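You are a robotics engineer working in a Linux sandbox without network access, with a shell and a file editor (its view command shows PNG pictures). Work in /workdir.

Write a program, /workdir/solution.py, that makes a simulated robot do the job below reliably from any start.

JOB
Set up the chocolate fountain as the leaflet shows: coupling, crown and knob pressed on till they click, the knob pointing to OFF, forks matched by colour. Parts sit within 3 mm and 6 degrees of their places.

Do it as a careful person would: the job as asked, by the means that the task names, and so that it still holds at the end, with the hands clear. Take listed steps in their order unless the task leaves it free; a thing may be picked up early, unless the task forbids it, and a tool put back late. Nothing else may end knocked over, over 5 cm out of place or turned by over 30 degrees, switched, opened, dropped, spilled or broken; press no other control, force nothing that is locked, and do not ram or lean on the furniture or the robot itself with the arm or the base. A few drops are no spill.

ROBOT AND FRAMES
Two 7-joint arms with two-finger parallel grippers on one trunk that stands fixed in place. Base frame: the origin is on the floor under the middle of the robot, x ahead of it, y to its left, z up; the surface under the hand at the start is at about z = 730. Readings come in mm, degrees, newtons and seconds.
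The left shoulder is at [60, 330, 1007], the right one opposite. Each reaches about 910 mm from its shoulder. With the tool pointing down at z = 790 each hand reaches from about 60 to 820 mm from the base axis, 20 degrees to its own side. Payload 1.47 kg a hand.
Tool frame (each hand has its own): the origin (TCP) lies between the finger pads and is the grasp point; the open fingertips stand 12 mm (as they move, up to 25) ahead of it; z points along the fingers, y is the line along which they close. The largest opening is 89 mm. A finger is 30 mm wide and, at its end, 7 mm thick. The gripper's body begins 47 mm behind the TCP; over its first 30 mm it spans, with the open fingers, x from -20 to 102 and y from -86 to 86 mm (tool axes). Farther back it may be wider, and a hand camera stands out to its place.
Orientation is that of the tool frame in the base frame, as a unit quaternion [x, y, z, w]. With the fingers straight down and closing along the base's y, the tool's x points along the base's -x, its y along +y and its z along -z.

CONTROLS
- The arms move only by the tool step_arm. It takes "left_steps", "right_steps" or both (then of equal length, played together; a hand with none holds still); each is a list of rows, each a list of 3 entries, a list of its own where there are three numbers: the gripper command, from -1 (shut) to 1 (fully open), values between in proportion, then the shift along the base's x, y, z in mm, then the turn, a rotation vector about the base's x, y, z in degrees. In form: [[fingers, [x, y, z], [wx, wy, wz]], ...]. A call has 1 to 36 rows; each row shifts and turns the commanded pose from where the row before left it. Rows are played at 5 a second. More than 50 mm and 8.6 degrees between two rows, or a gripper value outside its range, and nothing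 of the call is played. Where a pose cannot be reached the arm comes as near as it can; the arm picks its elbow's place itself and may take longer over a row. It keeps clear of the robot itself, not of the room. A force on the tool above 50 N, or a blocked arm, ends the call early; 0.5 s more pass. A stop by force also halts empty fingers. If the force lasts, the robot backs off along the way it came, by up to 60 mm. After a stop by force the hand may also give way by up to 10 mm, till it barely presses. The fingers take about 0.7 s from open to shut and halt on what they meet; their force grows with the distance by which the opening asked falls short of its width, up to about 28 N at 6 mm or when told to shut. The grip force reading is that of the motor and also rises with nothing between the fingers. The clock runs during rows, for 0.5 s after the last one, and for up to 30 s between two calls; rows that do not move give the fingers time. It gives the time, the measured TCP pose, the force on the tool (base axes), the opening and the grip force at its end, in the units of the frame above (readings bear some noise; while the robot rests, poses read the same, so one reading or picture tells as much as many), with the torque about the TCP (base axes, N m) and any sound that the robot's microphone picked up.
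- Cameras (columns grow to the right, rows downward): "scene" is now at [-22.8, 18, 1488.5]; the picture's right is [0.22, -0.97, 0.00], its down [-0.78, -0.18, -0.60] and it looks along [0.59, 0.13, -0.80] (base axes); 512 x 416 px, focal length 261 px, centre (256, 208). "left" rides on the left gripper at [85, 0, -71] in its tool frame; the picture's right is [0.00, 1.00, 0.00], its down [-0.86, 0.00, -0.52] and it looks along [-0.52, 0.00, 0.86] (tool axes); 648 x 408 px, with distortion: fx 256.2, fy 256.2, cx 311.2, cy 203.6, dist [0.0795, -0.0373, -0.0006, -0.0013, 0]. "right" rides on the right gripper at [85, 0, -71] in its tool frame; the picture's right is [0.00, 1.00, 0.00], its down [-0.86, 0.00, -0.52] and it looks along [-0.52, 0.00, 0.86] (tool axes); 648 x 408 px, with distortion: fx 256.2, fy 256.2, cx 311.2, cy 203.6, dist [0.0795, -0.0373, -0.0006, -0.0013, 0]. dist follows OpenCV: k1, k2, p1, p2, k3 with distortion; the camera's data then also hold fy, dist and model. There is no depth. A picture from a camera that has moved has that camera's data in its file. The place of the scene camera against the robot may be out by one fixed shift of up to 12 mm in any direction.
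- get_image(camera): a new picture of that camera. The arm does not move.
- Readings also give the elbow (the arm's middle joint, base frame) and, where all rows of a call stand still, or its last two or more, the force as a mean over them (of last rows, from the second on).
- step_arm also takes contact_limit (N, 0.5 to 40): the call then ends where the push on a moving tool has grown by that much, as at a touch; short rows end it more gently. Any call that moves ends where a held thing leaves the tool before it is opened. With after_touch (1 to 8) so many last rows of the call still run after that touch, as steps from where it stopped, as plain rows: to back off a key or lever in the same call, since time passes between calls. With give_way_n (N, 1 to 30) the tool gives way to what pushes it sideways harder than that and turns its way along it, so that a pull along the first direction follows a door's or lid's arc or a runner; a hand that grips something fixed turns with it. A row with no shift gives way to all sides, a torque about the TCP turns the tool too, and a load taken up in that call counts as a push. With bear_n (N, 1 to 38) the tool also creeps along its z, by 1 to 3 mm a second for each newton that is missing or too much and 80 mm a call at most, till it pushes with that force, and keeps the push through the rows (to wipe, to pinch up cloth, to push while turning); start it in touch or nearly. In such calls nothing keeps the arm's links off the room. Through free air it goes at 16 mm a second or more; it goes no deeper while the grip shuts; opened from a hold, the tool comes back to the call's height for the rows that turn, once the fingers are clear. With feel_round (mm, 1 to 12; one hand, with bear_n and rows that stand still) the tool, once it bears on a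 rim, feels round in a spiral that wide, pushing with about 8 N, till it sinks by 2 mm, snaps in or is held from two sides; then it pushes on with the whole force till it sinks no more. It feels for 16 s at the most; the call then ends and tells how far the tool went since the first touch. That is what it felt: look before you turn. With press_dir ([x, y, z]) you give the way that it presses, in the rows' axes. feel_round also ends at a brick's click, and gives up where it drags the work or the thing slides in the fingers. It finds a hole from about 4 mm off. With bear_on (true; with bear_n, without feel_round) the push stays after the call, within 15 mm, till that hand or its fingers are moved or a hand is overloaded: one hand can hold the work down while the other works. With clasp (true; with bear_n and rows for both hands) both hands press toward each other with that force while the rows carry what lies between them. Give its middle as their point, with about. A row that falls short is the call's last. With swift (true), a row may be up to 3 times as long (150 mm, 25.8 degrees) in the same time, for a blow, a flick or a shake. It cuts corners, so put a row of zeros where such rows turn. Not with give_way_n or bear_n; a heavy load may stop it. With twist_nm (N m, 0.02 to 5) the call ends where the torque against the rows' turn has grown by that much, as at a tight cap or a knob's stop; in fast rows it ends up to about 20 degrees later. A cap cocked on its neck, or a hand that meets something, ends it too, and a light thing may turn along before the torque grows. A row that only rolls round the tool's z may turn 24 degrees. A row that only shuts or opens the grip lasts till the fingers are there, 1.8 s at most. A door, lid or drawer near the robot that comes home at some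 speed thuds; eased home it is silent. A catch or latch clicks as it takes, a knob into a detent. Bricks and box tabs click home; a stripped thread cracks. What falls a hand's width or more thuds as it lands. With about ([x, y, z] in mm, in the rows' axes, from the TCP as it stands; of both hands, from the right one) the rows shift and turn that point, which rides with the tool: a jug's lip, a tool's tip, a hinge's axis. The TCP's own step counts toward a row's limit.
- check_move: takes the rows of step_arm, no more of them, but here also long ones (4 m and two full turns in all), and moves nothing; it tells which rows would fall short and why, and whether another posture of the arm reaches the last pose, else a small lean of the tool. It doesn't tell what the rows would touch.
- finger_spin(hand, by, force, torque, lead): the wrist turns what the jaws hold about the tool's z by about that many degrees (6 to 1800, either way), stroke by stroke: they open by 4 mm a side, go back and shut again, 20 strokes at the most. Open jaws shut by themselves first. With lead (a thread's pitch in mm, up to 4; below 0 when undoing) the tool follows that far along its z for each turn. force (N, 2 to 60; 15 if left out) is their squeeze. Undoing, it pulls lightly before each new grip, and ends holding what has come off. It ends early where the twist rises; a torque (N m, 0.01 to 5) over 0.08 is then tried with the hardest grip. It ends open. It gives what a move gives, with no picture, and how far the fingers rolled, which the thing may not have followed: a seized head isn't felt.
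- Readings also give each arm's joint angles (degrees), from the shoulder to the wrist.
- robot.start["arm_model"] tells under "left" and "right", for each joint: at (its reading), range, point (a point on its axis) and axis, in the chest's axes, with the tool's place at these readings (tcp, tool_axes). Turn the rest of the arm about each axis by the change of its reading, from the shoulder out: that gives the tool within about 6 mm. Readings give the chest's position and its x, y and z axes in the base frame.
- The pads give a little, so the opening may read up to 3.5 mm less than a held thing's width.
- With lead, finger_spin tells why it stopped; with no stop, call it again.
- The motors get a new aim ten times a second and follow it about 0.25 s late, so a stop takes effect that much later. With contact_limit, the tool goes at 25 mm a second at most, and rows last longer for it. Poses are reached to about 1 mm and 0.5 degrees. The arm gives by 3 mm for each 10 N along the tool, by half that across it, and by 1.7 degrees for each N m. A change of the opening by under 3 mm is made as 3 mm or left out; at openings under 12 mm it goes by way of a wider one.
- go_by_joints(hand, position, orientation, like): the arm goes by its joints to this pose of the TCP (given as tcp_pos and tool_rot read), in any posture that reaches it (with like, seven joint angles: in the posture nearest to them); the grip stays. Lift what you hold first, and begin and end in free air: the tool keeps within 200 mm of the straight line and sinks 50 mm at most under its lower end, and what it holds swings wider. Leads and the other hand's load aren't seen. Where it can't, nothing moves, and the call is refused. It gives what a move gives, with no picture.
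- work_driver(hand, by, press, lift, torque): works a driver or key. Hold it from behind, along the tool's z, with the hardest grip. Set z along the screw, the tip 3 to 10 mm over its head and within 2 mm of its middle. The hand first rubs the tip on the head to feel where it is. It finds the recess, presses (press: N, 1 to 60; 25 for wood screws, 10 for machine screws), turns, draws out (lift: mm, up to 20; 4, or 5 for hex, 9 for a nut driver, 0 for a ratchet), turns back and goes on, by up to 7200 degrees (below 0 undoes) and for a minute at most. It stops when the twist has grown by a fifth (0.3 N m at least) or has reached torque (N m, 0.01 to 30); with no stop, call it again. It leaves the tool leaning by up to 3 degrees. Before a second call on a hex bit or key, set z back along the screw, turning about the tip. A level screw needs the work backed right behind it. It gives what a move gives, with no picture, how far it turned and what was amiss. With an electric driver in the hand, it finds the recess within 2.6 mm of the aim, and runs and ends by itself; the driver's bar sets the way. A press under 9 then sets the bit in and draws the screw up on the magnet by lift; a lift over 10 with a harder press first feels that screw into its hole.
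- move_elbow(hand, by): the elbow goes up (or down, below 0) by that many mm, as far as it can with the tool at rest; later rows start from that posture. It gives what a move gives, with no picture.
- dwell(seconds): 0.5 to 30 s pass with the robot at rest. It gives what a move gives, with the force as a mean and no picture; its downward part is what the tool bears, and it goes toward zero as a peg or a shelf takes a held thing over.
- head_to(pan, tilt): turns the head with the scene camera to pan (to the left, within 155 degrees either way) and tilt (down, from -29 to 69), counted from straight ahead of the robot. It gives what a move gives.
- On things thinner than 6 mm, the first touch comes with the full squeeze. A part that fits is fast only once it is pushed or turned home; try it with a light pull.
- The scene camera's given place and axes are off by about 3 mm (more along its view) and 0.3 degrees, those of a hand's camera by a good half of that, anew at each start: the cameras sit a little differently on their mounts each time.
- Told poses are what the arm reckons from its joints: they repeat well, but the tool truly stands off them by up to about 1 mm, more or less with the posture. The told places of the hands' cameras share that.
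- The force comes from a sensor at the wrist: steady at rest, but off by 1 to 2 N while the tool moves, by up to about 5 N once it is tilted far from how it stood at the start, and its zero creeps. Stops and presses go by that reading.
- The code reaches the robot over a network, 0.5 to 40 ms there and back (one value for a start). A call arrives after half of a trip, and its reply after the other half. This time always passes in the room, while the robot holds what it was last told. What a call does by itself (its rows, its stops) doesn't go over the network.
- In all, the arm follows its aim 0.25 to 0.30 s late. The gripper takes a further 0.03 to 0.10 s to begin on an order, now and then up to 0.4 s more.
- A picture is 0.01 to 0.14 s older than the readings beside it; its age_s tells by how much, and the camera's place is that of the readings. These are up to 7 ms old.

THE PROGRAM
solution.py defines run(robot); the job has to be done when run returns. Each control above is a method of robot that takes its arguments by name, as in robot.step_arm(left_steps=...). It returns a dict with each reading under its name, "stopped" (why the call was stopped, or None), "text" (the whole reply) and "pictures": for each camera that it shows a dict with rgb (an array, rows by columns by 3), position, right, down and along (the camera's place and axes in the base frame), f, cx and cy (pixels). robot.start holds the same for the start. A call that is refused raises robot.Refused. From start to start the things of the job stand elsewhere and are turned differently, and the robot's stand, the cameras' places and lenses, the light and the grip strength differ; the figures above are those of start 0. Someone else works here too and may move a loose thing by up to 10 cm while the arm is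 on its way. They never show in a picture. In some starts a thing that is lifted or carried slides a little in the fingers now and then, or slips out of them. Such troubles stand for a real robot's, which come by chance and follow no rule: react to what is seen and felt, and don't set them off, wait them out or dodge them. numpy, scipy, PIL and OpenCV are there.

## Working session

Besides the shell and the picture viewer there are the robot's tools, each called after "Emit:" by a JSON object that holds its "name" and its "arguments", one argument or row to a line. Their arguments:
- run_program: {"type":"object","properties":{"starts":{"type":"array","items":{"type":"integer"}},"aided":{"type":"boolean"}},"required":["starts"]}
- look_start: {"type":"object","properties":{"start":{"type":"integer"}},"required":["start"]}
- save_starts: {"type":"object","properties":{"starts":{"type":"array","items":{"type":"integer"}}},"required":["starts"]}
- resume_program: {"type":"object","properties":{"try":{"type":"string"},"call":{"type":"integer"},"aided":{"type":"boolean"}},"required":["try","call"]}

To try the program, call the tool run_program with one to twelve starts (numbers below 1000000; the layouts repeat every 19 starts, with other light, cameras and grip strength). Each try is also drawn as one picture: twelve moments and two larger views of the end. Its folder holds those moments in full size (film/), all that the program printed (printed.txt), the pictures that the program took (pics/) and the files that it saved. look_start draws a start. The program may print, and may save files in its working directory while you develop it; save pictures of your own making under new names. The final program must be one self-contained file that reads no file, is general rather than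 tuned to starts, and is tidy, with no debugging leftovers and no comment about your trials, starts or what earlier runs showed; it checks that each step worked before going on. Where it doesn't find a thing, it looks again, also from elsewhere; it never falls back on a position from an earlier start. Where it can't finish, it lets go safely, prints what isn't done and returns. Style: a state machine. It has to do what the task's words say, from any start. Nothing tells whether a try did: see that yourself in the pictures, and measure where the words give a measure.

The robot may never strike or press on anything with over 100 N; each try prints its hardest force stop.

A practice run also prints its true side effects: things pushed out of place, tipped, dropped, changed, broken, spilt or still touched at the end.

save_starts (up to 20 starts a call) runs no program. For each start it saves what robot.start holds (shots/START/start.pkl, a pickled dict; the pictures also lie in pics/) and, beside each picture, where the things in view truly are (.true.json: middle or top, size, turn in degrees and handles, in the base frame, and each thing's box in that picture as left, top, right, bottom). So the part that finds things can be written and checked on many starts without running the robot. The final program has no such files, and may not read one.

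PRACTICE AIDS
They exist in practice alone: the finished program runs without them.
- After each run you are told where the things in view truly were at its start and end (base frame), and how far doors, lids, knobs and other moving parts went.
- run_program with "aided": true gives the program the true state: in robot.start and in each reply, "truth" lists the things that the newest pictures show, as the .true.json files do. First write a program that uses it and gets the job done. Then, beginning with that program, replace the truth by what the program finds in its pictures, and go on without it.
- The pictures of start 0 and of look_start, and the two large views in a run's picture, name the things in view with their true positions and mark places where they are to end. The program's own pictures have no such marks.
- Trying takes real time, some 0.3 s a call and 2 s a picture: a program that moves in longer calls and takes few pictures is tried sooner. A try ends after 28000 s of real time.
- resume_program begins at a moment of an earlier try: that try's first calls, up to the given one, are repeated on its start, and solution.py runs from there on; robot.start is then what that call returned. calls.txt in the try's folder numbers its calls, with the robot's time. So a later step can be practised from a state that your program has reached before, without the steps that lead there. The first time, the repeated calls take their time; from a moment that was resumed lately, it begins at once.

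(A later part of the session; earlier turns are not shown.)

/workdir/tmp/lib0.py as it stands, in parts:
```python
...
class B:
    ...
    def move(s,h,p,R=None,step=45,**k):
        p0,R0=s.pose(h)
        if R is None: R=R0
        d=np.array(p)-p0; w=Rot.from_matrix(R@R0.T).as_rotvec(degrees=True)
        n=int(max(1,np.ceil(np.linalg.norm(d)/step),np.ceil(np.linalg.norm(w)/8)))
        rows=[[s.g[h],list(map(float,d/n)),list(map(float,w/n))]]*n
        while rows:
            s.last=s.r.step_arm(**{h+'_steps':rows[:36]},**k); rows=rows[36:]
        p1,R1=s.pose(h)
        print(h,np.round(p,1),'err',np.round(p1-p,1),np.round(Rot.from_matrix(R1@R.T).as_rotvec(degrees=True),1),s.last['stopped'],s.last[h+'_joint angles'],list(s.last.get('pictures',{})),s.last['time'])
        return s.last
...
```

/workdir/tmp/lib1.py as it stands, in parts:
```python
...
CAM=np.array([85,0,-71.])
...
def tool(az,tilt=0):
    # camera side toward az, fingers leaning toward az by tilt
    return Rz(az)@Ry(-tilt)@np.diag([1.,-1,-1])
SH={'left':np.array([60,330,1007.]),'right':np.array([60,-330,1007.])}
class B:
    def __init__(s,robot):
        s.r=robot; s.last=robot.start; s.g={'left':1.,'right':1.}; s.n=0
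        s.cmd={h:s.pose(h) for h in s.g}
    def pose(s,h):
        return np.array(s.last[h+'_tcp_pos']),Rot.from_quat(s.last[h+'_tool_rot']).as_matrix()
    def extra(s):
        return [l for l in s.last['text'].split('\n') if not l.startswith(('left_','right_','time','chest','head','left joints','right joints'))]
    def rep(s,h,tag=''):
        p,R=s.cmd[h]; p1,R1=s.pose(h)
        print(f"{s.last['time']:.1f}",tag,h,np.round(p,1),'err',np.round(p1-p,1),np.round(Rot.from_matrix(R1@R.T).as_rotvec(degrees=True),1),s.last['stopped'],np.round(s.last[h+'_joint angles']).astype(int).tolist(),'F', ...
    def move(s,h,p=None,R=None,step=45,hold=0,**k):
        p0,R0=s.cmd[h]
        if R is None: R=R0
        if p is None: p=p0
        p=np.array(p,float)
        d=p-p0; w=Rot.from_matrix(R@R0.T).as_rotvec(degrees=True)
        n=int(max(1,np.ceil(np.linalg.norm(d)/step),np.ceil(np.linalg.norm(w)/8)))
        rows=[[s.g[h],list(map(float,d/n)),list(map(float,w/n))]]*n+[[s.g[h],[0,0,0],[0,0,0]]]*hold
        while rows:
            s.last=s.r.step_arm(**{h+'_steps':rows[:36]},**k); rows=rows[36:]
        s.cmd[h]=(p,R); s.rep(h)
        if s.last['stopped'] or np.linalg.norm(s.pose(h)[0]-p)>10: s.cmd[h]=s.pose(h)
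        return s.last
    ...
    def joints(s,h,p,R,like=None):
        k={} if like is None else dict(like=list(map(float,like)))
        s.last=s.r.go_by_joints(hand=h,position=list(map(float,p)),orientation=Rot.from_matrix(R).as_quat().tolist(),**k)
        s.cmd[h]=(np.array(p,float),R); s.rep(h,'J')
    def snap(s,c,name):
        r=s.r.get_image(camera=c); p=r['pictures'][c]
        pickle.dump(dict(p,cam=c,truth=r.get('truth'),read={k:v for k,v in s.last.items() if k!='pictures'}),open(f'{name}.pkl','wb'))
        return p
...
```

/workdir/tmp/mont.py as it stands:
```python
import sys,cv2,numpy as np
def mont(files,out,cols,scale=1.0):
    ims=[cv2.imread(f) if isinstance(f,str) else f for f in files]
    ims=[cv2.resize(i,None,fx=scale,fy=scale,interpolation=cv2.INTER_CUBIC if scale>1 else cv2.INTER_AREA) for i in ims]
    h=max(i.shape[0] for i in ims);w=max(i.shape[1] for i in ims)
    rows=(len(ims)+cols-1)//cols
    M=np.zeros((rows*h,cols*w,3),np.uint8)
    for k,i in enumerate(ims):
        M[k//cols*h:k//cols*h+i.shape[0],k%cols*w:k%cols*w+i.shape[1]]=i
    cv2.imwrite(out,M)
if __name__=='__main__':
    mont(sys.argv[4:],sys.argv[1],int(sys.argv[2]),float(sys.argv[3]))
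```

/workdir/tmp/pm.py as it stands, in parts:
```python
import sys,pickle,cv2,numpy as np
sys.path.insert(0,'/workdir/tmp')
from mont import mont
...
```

Emit:
{"name": "run_program", "arguments": {
  "starts": [19],
  "aided": true
}}

```text
start 19: the program ran to its end; ended at 222 s after 171 calls; force stops 0; side effects: none; picture: runs/005_start19/film.png
truly, at the start (base frame, mm): fountain base middle [556.0, 160.0, 766.0], turned -95.0 degrees; fountain basin middle [562.0, 440.0, 759.0], turned -90.0 degrees; fountain auger middle [550.0, -240.0, 796.0], turned -90.0 degrees; fountain tower middle [671.0, -303.0, 793.0], turned -28.0 degrees; large tier middle [635.0, -90.0, 753.0], turned -90.0 degrees; middle tier middle [502.0, -80.0, 753.0], turned -90.0 degrees; small tier middle [399.0, -293.0, 749.0], turned -69.0 degrees; cup of raspberries middle [425.0, 610.0, 758.0], turned -101.0 degrees; cup of marshmallows middle [373.0, 352.0, 756.0], turned -120.0 degrees; fondue fork middle [679.0, 442.0, 801.0], turned -90.0 degrees; fondue fork middle [679.0, 554.0, 801.0], turned -90.0 degrees; fondue fork middle [679.0, 386.0, 801.0], turned -90.0 degrees; fondue fork middle [679.0, 498.0, 801.0], turned -90.0 degrees; drive coupling middle [357.0, -70.0, 740.0], turned 91.0 degrees; fountain crown middle [518.0, -183.0, 749.0], turned -161.0 degrees; control knob middle [439.0, -167.0, 749.0], turned 81.0 degrees
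truly, at the end (base frame, mm): fountain base middle [556.0, 160.0, 766.0], turned -95.0 degrees; fountain basin middle [562.0, 440.0, 759.0], turned -90.0 degrees; fountain auger middle [627.0, -470.0, 741.0], turned -69.0 degrees; fountain tower middle [599.0, -520.0, 793.0], turned -34.0 degrees; middle tier middle [501.0, -81.0, 753.0], turned -98.0 degrees; small tier middle [399.0, -293.0, 749.0], turned -69.0 degrees; cup of raspberries middle [425.0, 610.0, 758.0], turned -101.0 degrees; cup of marshmallows middle [373.0, 352.0, 756.0], turned -120.0 degrees; drive coupling middle [360.0, -75.0, 741.0], turned -70.0 degrees; fountain crown middle [517.0, -183.0, 749.0], turned -164.0 degrees; control knob middle [438.0, -167.0, 749.0], turned 76.0 degrees; tier board middle [550.0, -145.0, 741.0], turned -90.0 degrees
10, 143, 110, 7, 62, 24] F [0.1, 0.1, 0.5] op 65.9 0.0 []
189.7  right [357. -70. 950.] err [-1.3 -0.8  1.3] [-0.3 -0.  -0. ] None [-109, 15, 152, 134, -8, 60, 38] F [-0.5, 0.4, 0.5] op 65.9 0.0 []
191.1 grip right [357. -70. 950.] err [-1.1 -0.7  1.4] [-0.4  0.2 -0. ] None [-109, 15, 152, 133, -8, 61, 38] F [0.1, -0.1, 0.7] op 41.0 0.0 []
192.6  right [357.  -70.  802.9] err [-1.2 -0.3  1. ] [-0.4  0.2  0.1] None [-102, -4, 144, 144, 4, 33, 28] F [0.1, 0.3, 0.7] op 41.0 0.0 []
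194.0  right [357.  -70.  757.9] err [-0.8 -0.8  0.8] [-0.4  0.2 -0. ] None [-108, -12, 152, 144, 14, 26, 21] F [-0.2, 0.4, 0.6] op 41.0 0.0 []
195.4 grip right [357.  -70.  757.9] err [-0.9 -0.8  0.8] [-0.4  0.2 -0. ] None [-108, -12, 152, 144, 14, 26, 21] F [0.0, 0.4, 0.5] op 21.1 27.9 []
197.3  right [357. -70. 900.] err [-1.  -1.1  1. ] [-0.4  0.2 -0. ] None [-108, 11, 149, 138, -7, 52, 37] F [0.1, 0.2, 0.5] op 21.1 28.3 []
199.3  right [ 480. -120. 1150.] err [-0.9  0.1  1. ] [-0.3  0.2  0. ] None [-109, -2, 134, 85, 1, 94, 26] F [0.0, 0.2, 0.2] op 21.1 28.0 []
200.8  right [ 480.    -5.  1194.9] err [-0.4  0.1  1.1] [-0.3  0.2  0.1] None [-119, -25, 140, 49, 17, 111, 29] F [0.1, 0.2, 0.4] op 21.1 27.4 []
204.2  right [ 480.    -5.  1194.9] err [-0.7 -0.9  1.1] [-0.2 -0.2 -0.2] None [-124, -22, 150, 51, 12, 109, -58] F [0.1, 0.1, 0.5] op 21.1 28.1 []
209.8  right [ 480.    -5.  1194.9] err [-0.8 -0.1  0.9] [ 0.2  0.2 -0.2] None [-109, -30, 116, 50, 30, 113, 114] F [0.6, 0.0, 0.5] op 21.1 27.9 []
211.3  right [ 480.   -13.5 1193.4] err [-0.5  0.   0.9] [0.2 0.5 0.2] None [-92, -10, 113, 78, 28, 91, 113] F [-0.1, 0.4, 0.5] op 21.1 27.6 []
214.3  right [ 480. -120. 1150.] err [-0.7 -0.1  0.6] [-0.2  0.3  0. ] None [-93, -2, 118, 85, 2, 94, 25] F [0.0, 0.5, 0.3] op 21.1 28.3 []
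215.9  right [ 357.  -70. 1000.] err [-0.5 -0.7  0.5] [-0.1  0.3 -0.2] None [-90, 22, 137, 127, -15, 71, 45] F [0.5, 0.0, 0.4] op 21.1 27.7 []
217.6  right [357.  -70.  769.9] err [-0.3 -1.1  1.4] [-0.4  0.3 -0.2] None [-91, -13, 134, 144, 19, 29, 17] F [0.2, -0.1, 0.4] op 21.1 28.1 []
218.8  right [357.  -70.  758.2] err [-0.7 -0.9  1.6] [-0.5  0.3 -0.1] None [-92, -15, 136, 144, 23, 28, 15] F [0.5, -0.1, 0.5] op 21.1 27.4 []
219.9 grip right [357.  -70.  758.2] err [-0.8 -0.9  1.6] [-0.5  0.3 -0.1] None [-92, -15, 136, 144, 23, 28, 15] F [0.5, -0.1, 0.5] op 41.0 0.1 []
221.6  right [357. -70. 950.] err [-0.6 -1.2  1.6] [-0.4  0.2 -0.2] None [-89, 19, 134, 133, -16, 62, 44] F [0.1, 0.0, 0.5] op 41.0 0.0 []
```

```bash
cd /workdir; grep -n -E "grip|contact|\['" runs/005_start19/printed.txt | cut -c1-330 | head -50; cat > tmp/pc.py <<'E'
import sys,pickle,cv2,numpy as np
sys.path.insert(0,'/workdir/tmp')
from mont import mont
out,cols,scale=sys.argv[1],int(sys.argv[2]),float(sys.argv[3])
x0,y0,x1,y1=map(int,sys.argv[4].split(','))
ims=[]
for f in sys.argv[5:]:
    p=pickle.load(open(f,'rb')); im=p['rgb'][y0:y1,x0:x1,::-1]
    im=(255*(im/255.)**.7).astype(np.uint8)
    im=cv2.resize(im,None,fx=scale,fy=scale,interpolation=cv2.INTER_CUBIC); cv2.putText(im,f.split('/')[-1][:-4],(5,im.shape[0]-8),0,.5,(0,255,255),1)
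    ims.append(im)
mont(ims,out,cols,1)
E
cd runs/005_start19; python3 ../../tmp/pc.py ../../tmp/a.png 4 1.6 171,20,451,320 {tower,auger,large}_{0,1,2,3}.pkl;  python3 ../../tmp/pc.py ../../tmp/b.png 4 3 231,100,391,230 {knob,crown,coup}_{0,1,2,3}.pkl
```

```text
5:14.5 grip right [ 671. -303.  950.] err [ 0.  -0.2  0.4] [-0.2  0.   0. ] None [1, 29, 2, 81, -1, 71, 3] F [-0.3, 0.1, 0.2] op 51.9 0.1 []
8:18.0 grip right [ 671.  -303.   862.5] err [-0.4  0.1  0.4] [-0.2  0.1  0. ] None [1, 33, 2, 89, -1, 58, 4] F [-0.2, 0.0, 0.8] op 31.6 27.9 []
11:23.4  right [ 480.   -25.  1248.5] err [-1.  -8.  -8.9] [0.  0.  0.1] None [31, 32, 14, 24, -9, 125, 38] F [-0.1, 0.4, -1.2] op 31.6 27.7 ['right hand out of reach, approached as far as the arm can: row 4 (row 4: the arm is stretched; short by 12.0 mm and 0.0 degrees)']
19:42.7 grip right [ 600.  -520.   862.8] err [ 1.9 -0.5  4.8] [ 0.2 -0.1 -0.1] None [-35, 27, 18, 100, -9, 55, -13] F [0.0, 0.1, 0.3] op 51.9 0.1 []
22:46.9 grip right [ 550. -240.  950.] err [0.7 0.  0.9] [ 0.  -0.1 -0.2] None [-17, 7, 28, 112, -4, 62, 13] F [-0.3, 0.3, 0.7] op 40.2 0.1 []
25:50.6 grip right [ 550. -240.  852.] err [ 0.9 -0.3  1.1] [ 0.  -0.1 -0.2] None [-18, 16, 30, 120, -10, 47, 18] F [-0.1, 0.2, 0.9] op 22.2 28.2 []
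28:55.7  right [ 480.   -25.  1238.5] err [-0.5 -3.3 -2.1] [ 0.2  0.  -0.2] None [26, 35, 37, 21, -26, 127, 42] F [-0.2, -0.7, 0.7] op 22.2 27.8 ['right hand out of reach, approached as far as the arm can: row 3 (row 3: the arm is stretched; short by 5.0 mm and 0.0 degrees)']
36:71.3 grip right [ 550.7 -244.4  865.4] err [-1.2  0.1 -0.4] [-0.1  0.6  0. ] None [-107, -31, 110, 117, 36, 57, -15] F [0.2, 0.1, 0.7] op 40.2 0.2 []
39:74.7 grip right [ 439. -167.  950.] err [-1.4 -0.3  0.2] [-0.2  0.3 -0.1] None [-54, -31, 68, 128, 32, 68, -2] F [0.3, 0.1, 0.4] op 49.1 0.1 []
42:78.8 grip right [ 439.  -167.   773.7] err [-1.9 -0.1 -0.8] [-0.1  0.5 -0.1] None [-87, -30, 113, 138, 46, 40, -10] F [0.0, 0.7, 0.6] op 28.5 28.5 []
53:100.0 grip right [ 439. -167.  774.] err [-1.2 -0.1  0.6] [-0.2  0.3  0. ] None [-125, -12, 150, 141, 13, 30, 14] F [0.0, 0.0, 0.7] op 48.4 0.1 []
56:103.5 grip right [ 518. -183.  950.] err [-1.5  0.5  0.6] [-0.2  0.5  0. ] None [-123, -4, 140, 116, 3, 62, 16] F [0.0, 0.0, 0.7] op 64.4 0.0 []
59:107.6 grip right [ 518.  -183.   773.3] err [-1.6  1.   0.5] [-0.2  0.6  0. ] None [-132, -24, 150, 125, 20, 36, 4] F [-0.4, 0.0, 0.8] op 44.1 27.7 []
70:128.5 grip right [ 518.  -183.   773.6] err [-1.8  1.   0.6] [-0.3  0.3  0. ] None [-127, -25, 145, 125, 23, 37, 2] F [-0.3, 0.0, 0.7] op 64.7 0.0 []
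73:132.6 grip right [635. -90. 950.] err [-1.1  0.7  1.1] [-0.2  0.3  0. ] None [-133, -36, 144, 76, 21, 75, 11] F [-0.2, 0.1, 0.3] op 71.8 0.0 []
76:136.7 grip right [635.  -90.  782.8] err [-1.   0.1  1.1] [-0.2  0.3  0. ] None [-134, -47, 149, 87, 27, 55, 7] F [-0.1, 0.0, 0.6] op 52.3 27.9 []
87:158.1 grip right [635.  -90.  783.1] err [-1.1  0.1  1. ] [-0.3  0.3  0.1] None [-136, -46, 152, 87, 24, 54, 9] F [0.0, 0.0, 0.7] op 72.5 0.0 []
90:161.9 grip right [502. -80. 950.] err [-1.3 -0.5  1.2] [-0.3  0.3  0.1] None [-118, -10, 145, 110, 6, 63, 25] F [0.1, -0.1, 0.8] op 66.3 0.1 []
93:166.0 grip right [502.  -80.  783.6] err [-0.9  0.   0.7] [-0.2  0.3  0.1] None [-122, -26, 151, 119, 19, 40, 16] F [-0.1, 0.2, 0.6] op 46.4 27.4 []
104:187.0 grip right [502.  -80.  783.9] err [-1.5 -0.5  1. ] [-0.1  0.3  0.2] None [-122, -26, 151, 119, 20, 40, 15] F [-0.5, 0.1, 0.8] op 65.9 0.0 []
107:191.1 grip right [357. -70. 950.] err [-1.1 -0.7  1.4] [-0.4  0.2 -0. ] None [-109, 15, 152, 133, -8, 61, 38] F [0.1, -0.1, 0.7] op 41.0 0.0 []
110:195.4 grip right [357.  -70.  757.9] err [-0.9 -0.8  0.8] [-0.4  0.2 -0. ] None [-108, -12, 152, 144, 14, 26, 21] F [0.0, 0.4, 0.5] op 21.1 27.9 []
121:219.9 grip right [357.  -70.  758.2] err [-0.8 -0.9  1.6] [-0.5  0.3 -0.1] None [-92, -15, 136, 144, 23, 28, 15] F [0.5, -0.1, 0.5] op 41.0 0.1 []
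```

View /workdir/tmp/a.png

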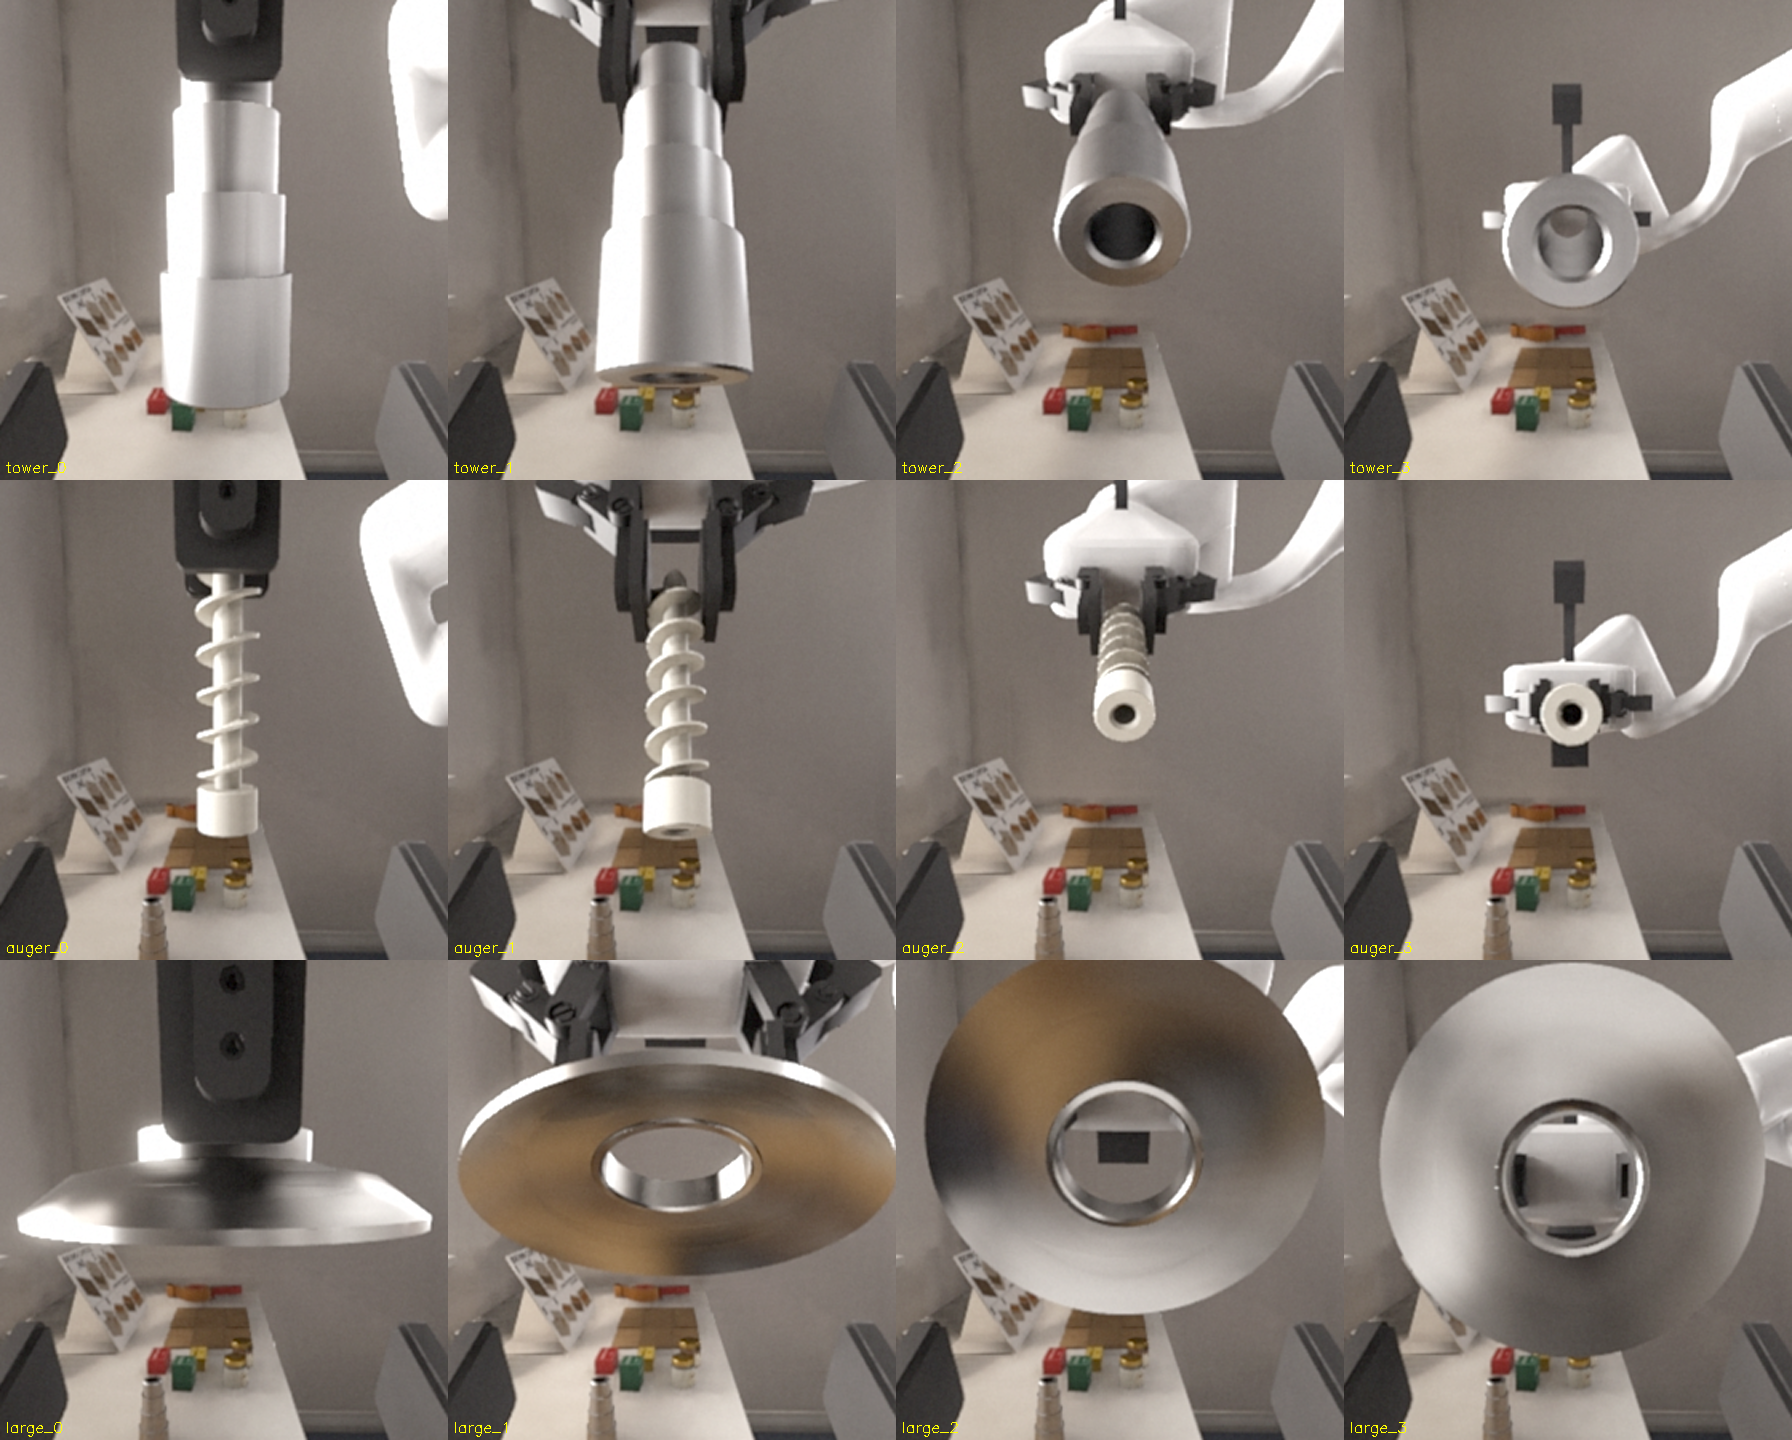

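View /workdir/tmp/b.png

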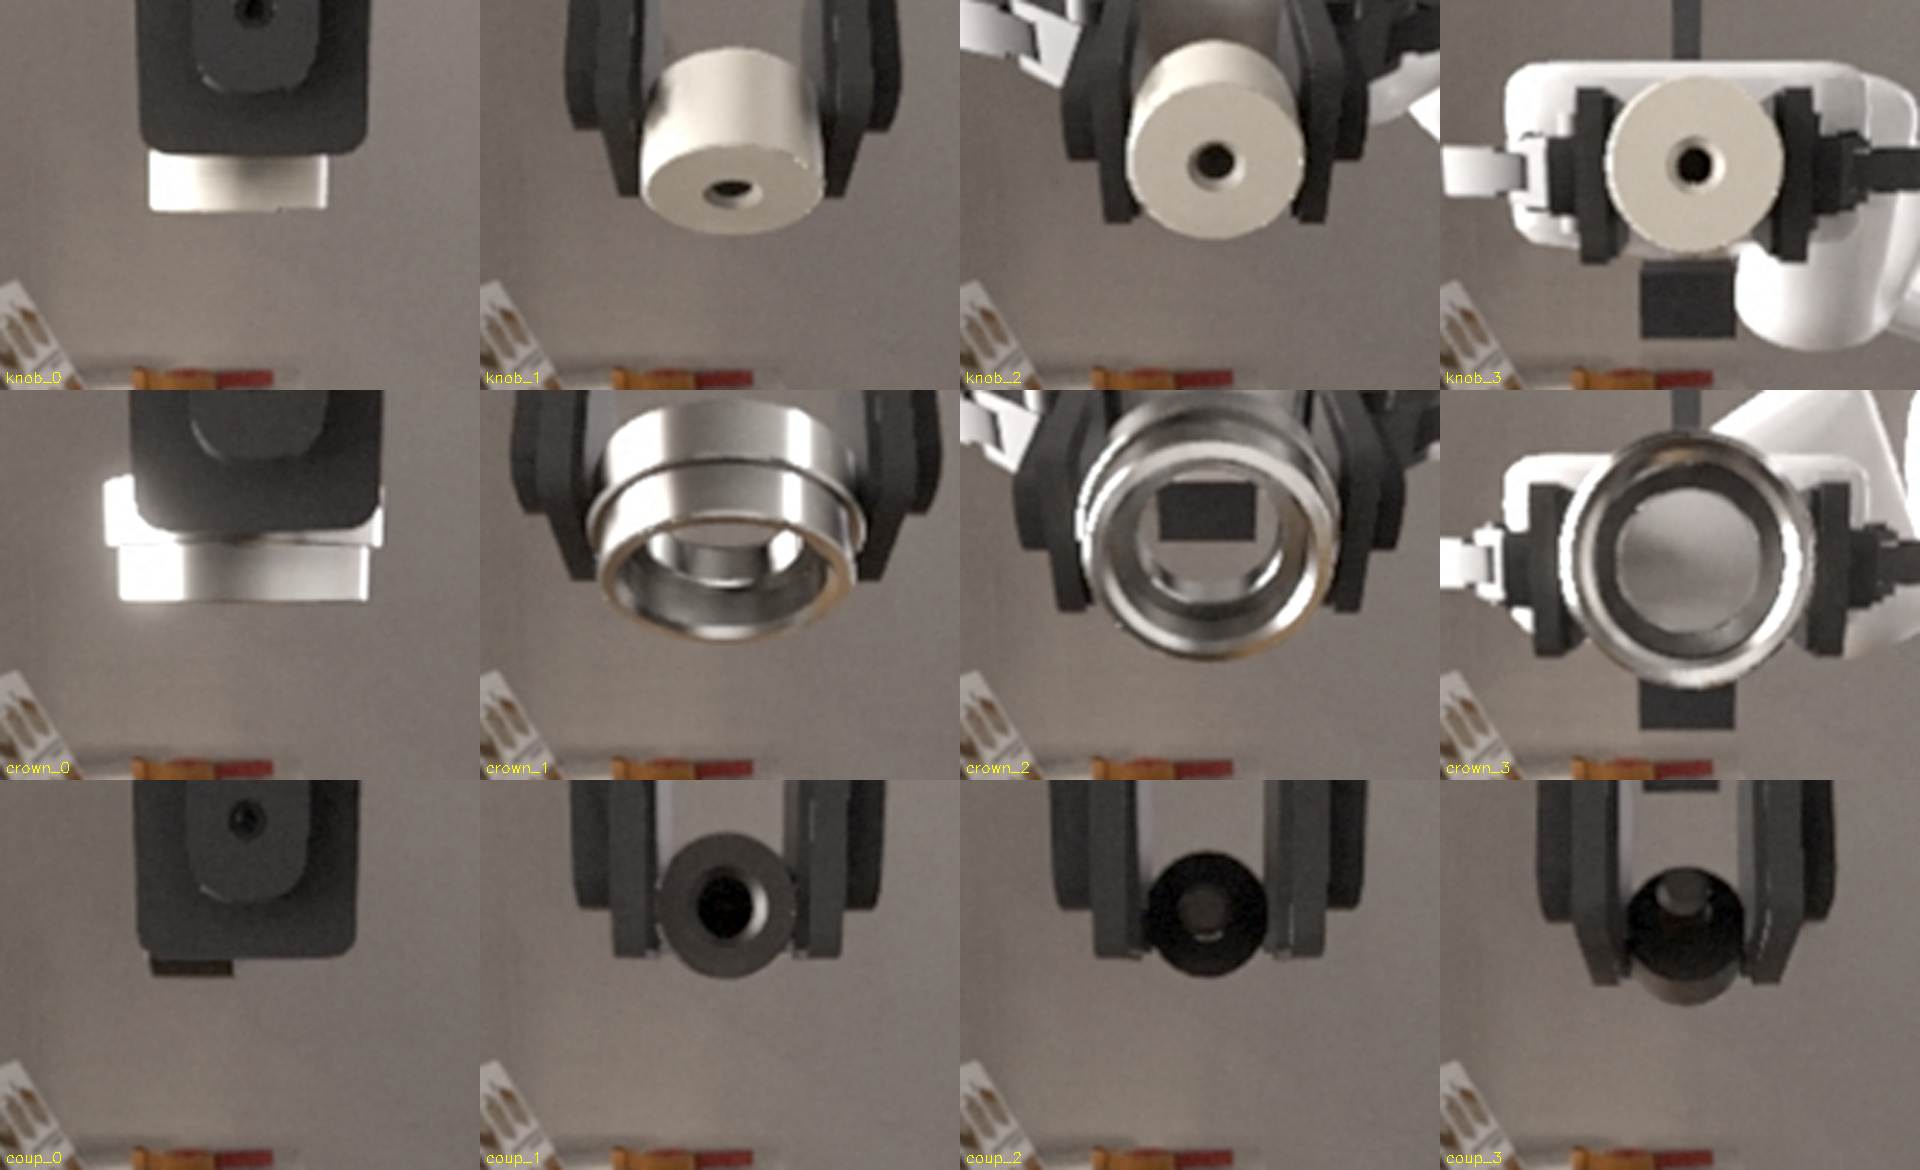

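```bash
cd /workdir/runs/005_start19; python3 ../../tmp/pc.py ../../tmp/a.png 4 1.5 151,128,471,408 {tower,auger,knob,crown,large,coup}_{pre,held}.pkl; cd ../004_start19;  python3 ../../tmp/pc.py ../../tmp/b.png 2 2.4 111,208,511,408 self_{89,55,25,0}.pkl o1left.pkl o1right.pkl
```

```text
(no output)
```

View /workdir/tmp/a.png

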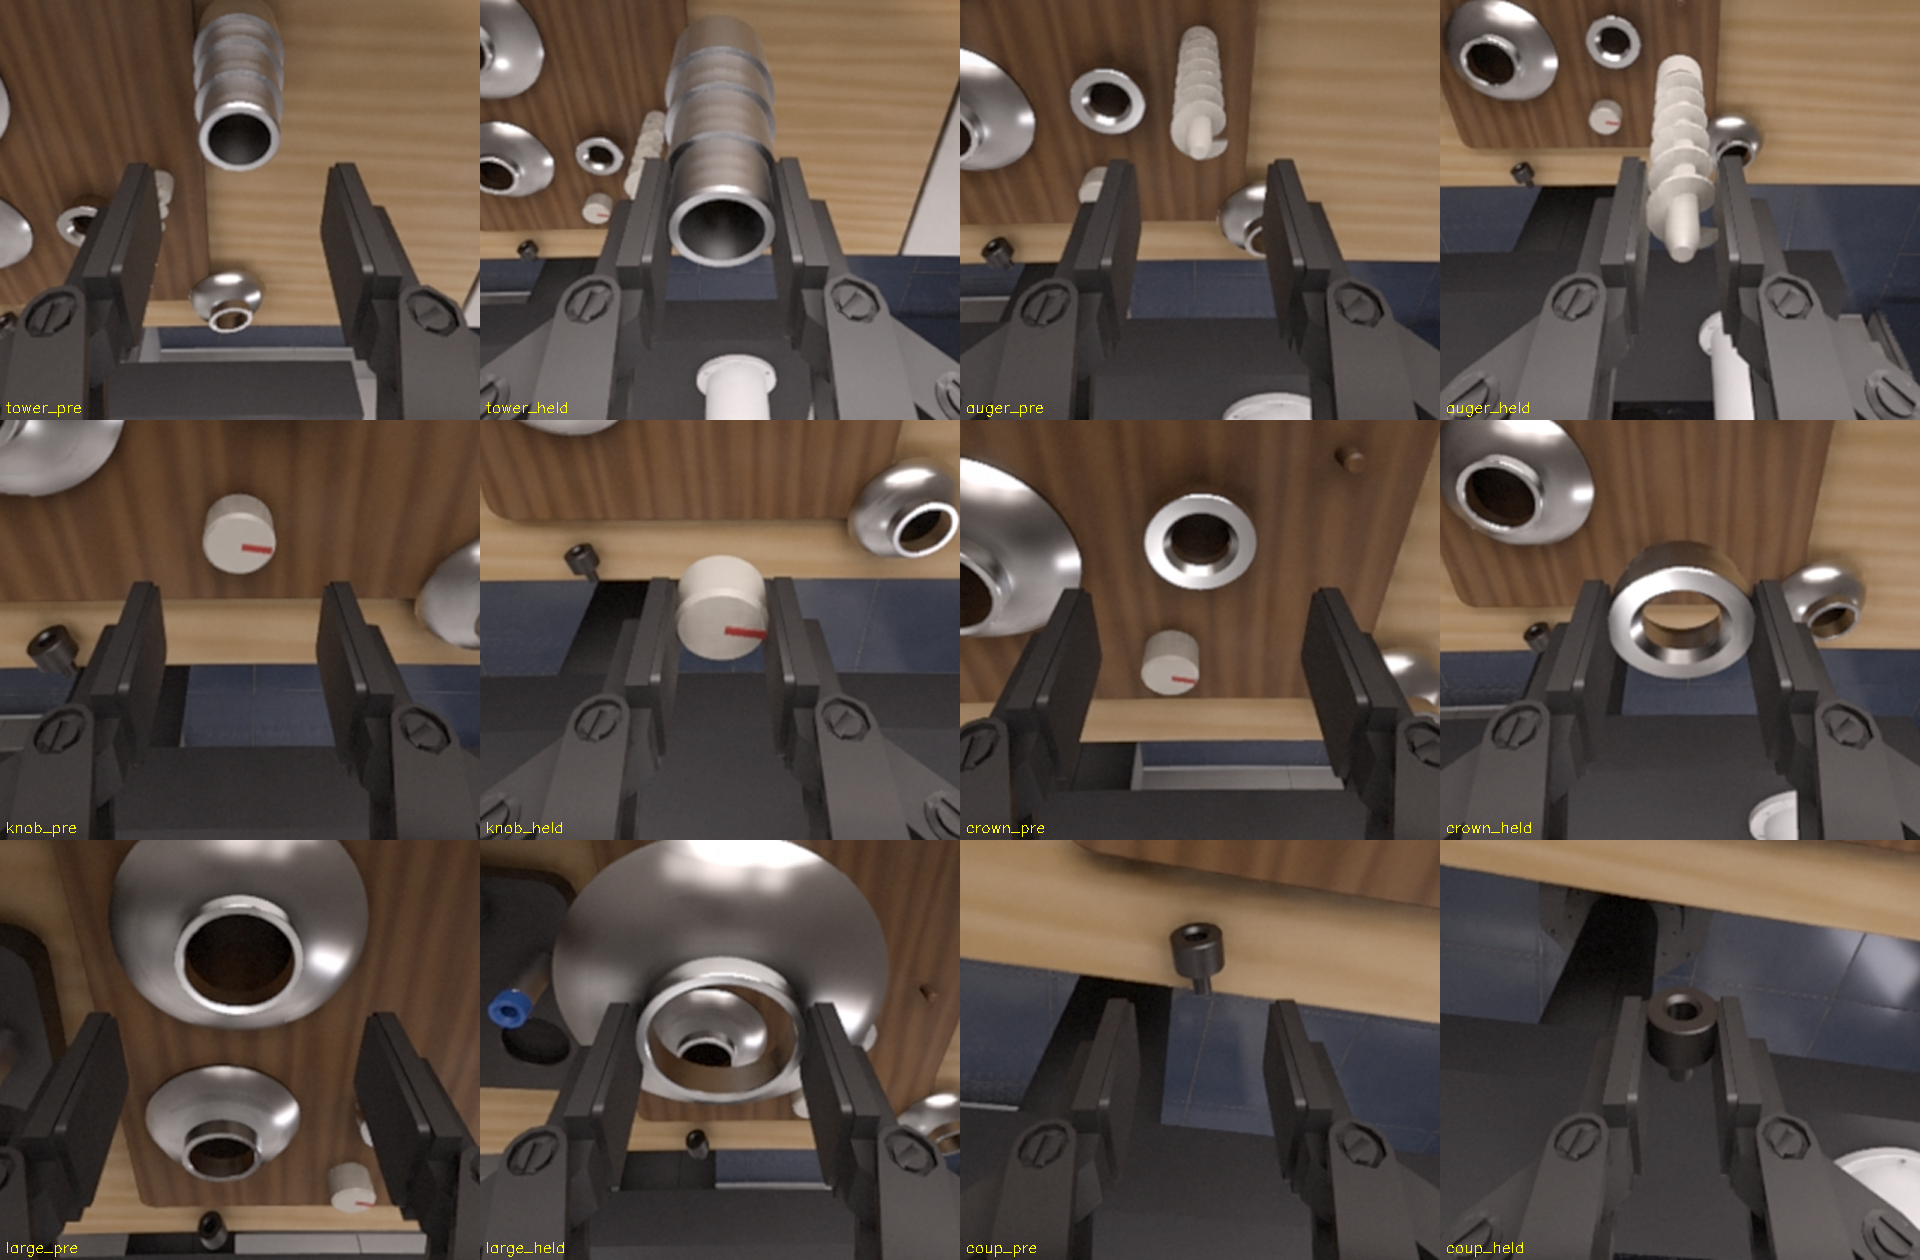

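View /workdir/tmp/b.png

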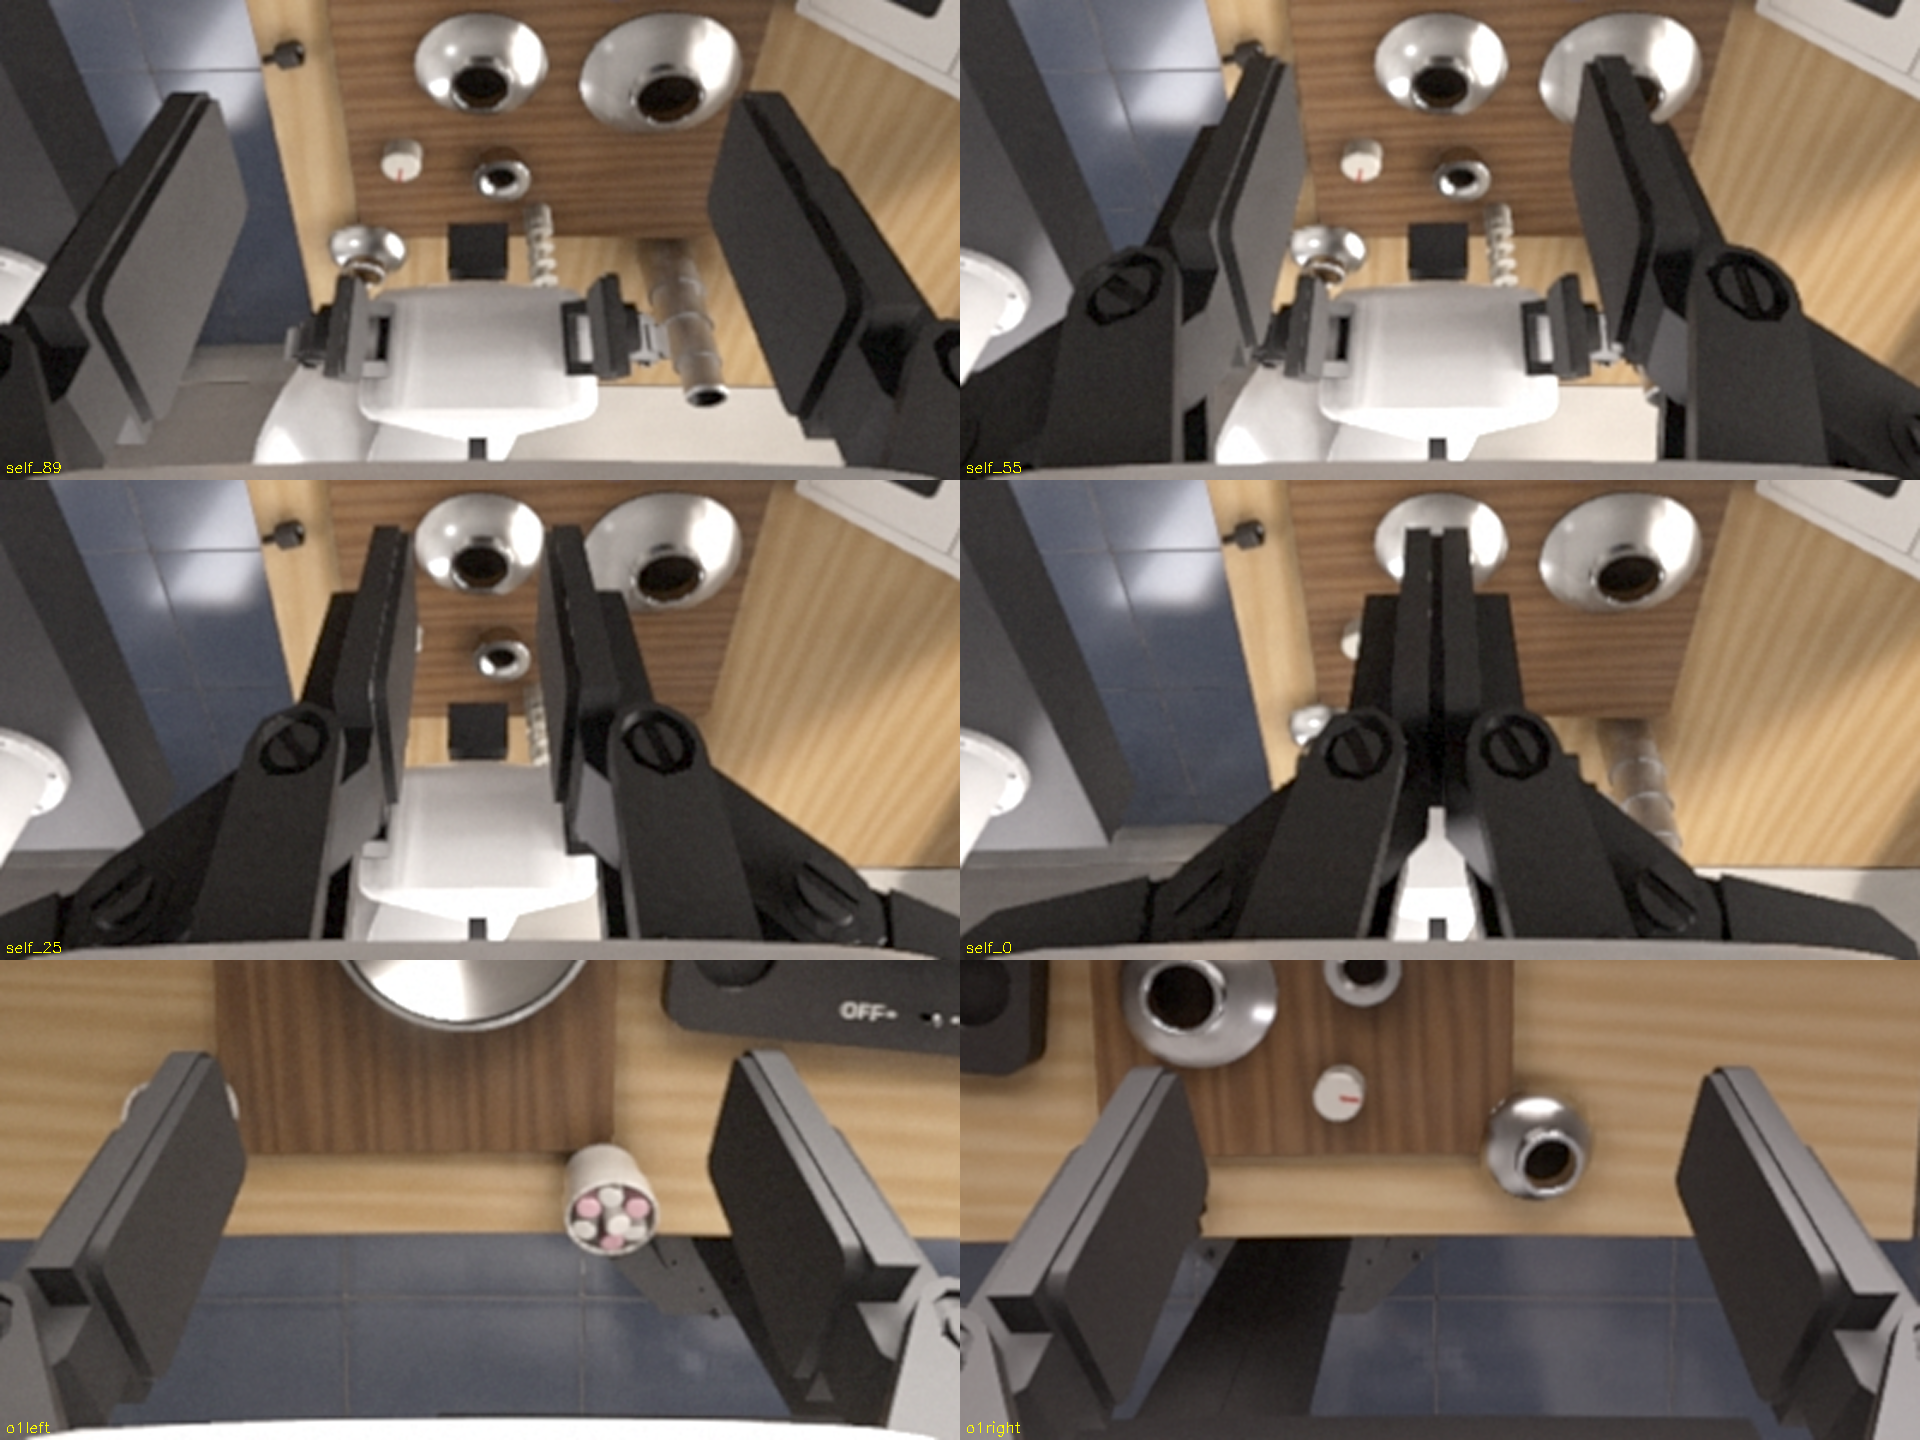

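```bash
cd /workdir; python3 - <<'E'
s=open('tmp/lib1.py').read()
s=s.replace("p0,R0=s.cmd[h]\n        if R is None: R=R0\n        if p is None: p=p0","p0,R0=s.pose(h)\n        if R is None: R=s.cmd[h][1]\n        if p is None: p=s.cmd[h][0]")
s=s.replace("print(f\"{s.last['time']:.1f}\"","if s.verbose: print(f\"{s.last['time']:.1f}\"").replace("class B:","class B:\n    verbose=True")
open('tmp/lib1.py','w').write(s)
E
cat tmp/lib1.py > solution.py; cat >> solution.py <<'E'
def run(robot):
    b=B(robot); b.verbose=False
    def P(x,y,t): 
        R=tool(0,t); return np.array([x,y,1120.])-R@CAM,R
    b.joints('left',*P(450,500,20),[0,0,0,110,0,70,0])
    b.joints('right',*P(450,-120,20),[0,0,0,110,0,70,0])
    for k,(x,yl,yr,t) in enumerate([(450,500,-120,20),(450,200,-360,20),(700,200,-360,31),(700,500,-120,31)]):
        order=[('right',yr),('left',yl)] if k<3 else [('left',yl),('right',yr)]
        for h,y in order:
            b.move(h,*P(x,y,t),hold=1); b.snap(h,f'sv{k}{h}')
    print(b.last['time'])
E
```

```text
(no output)
```

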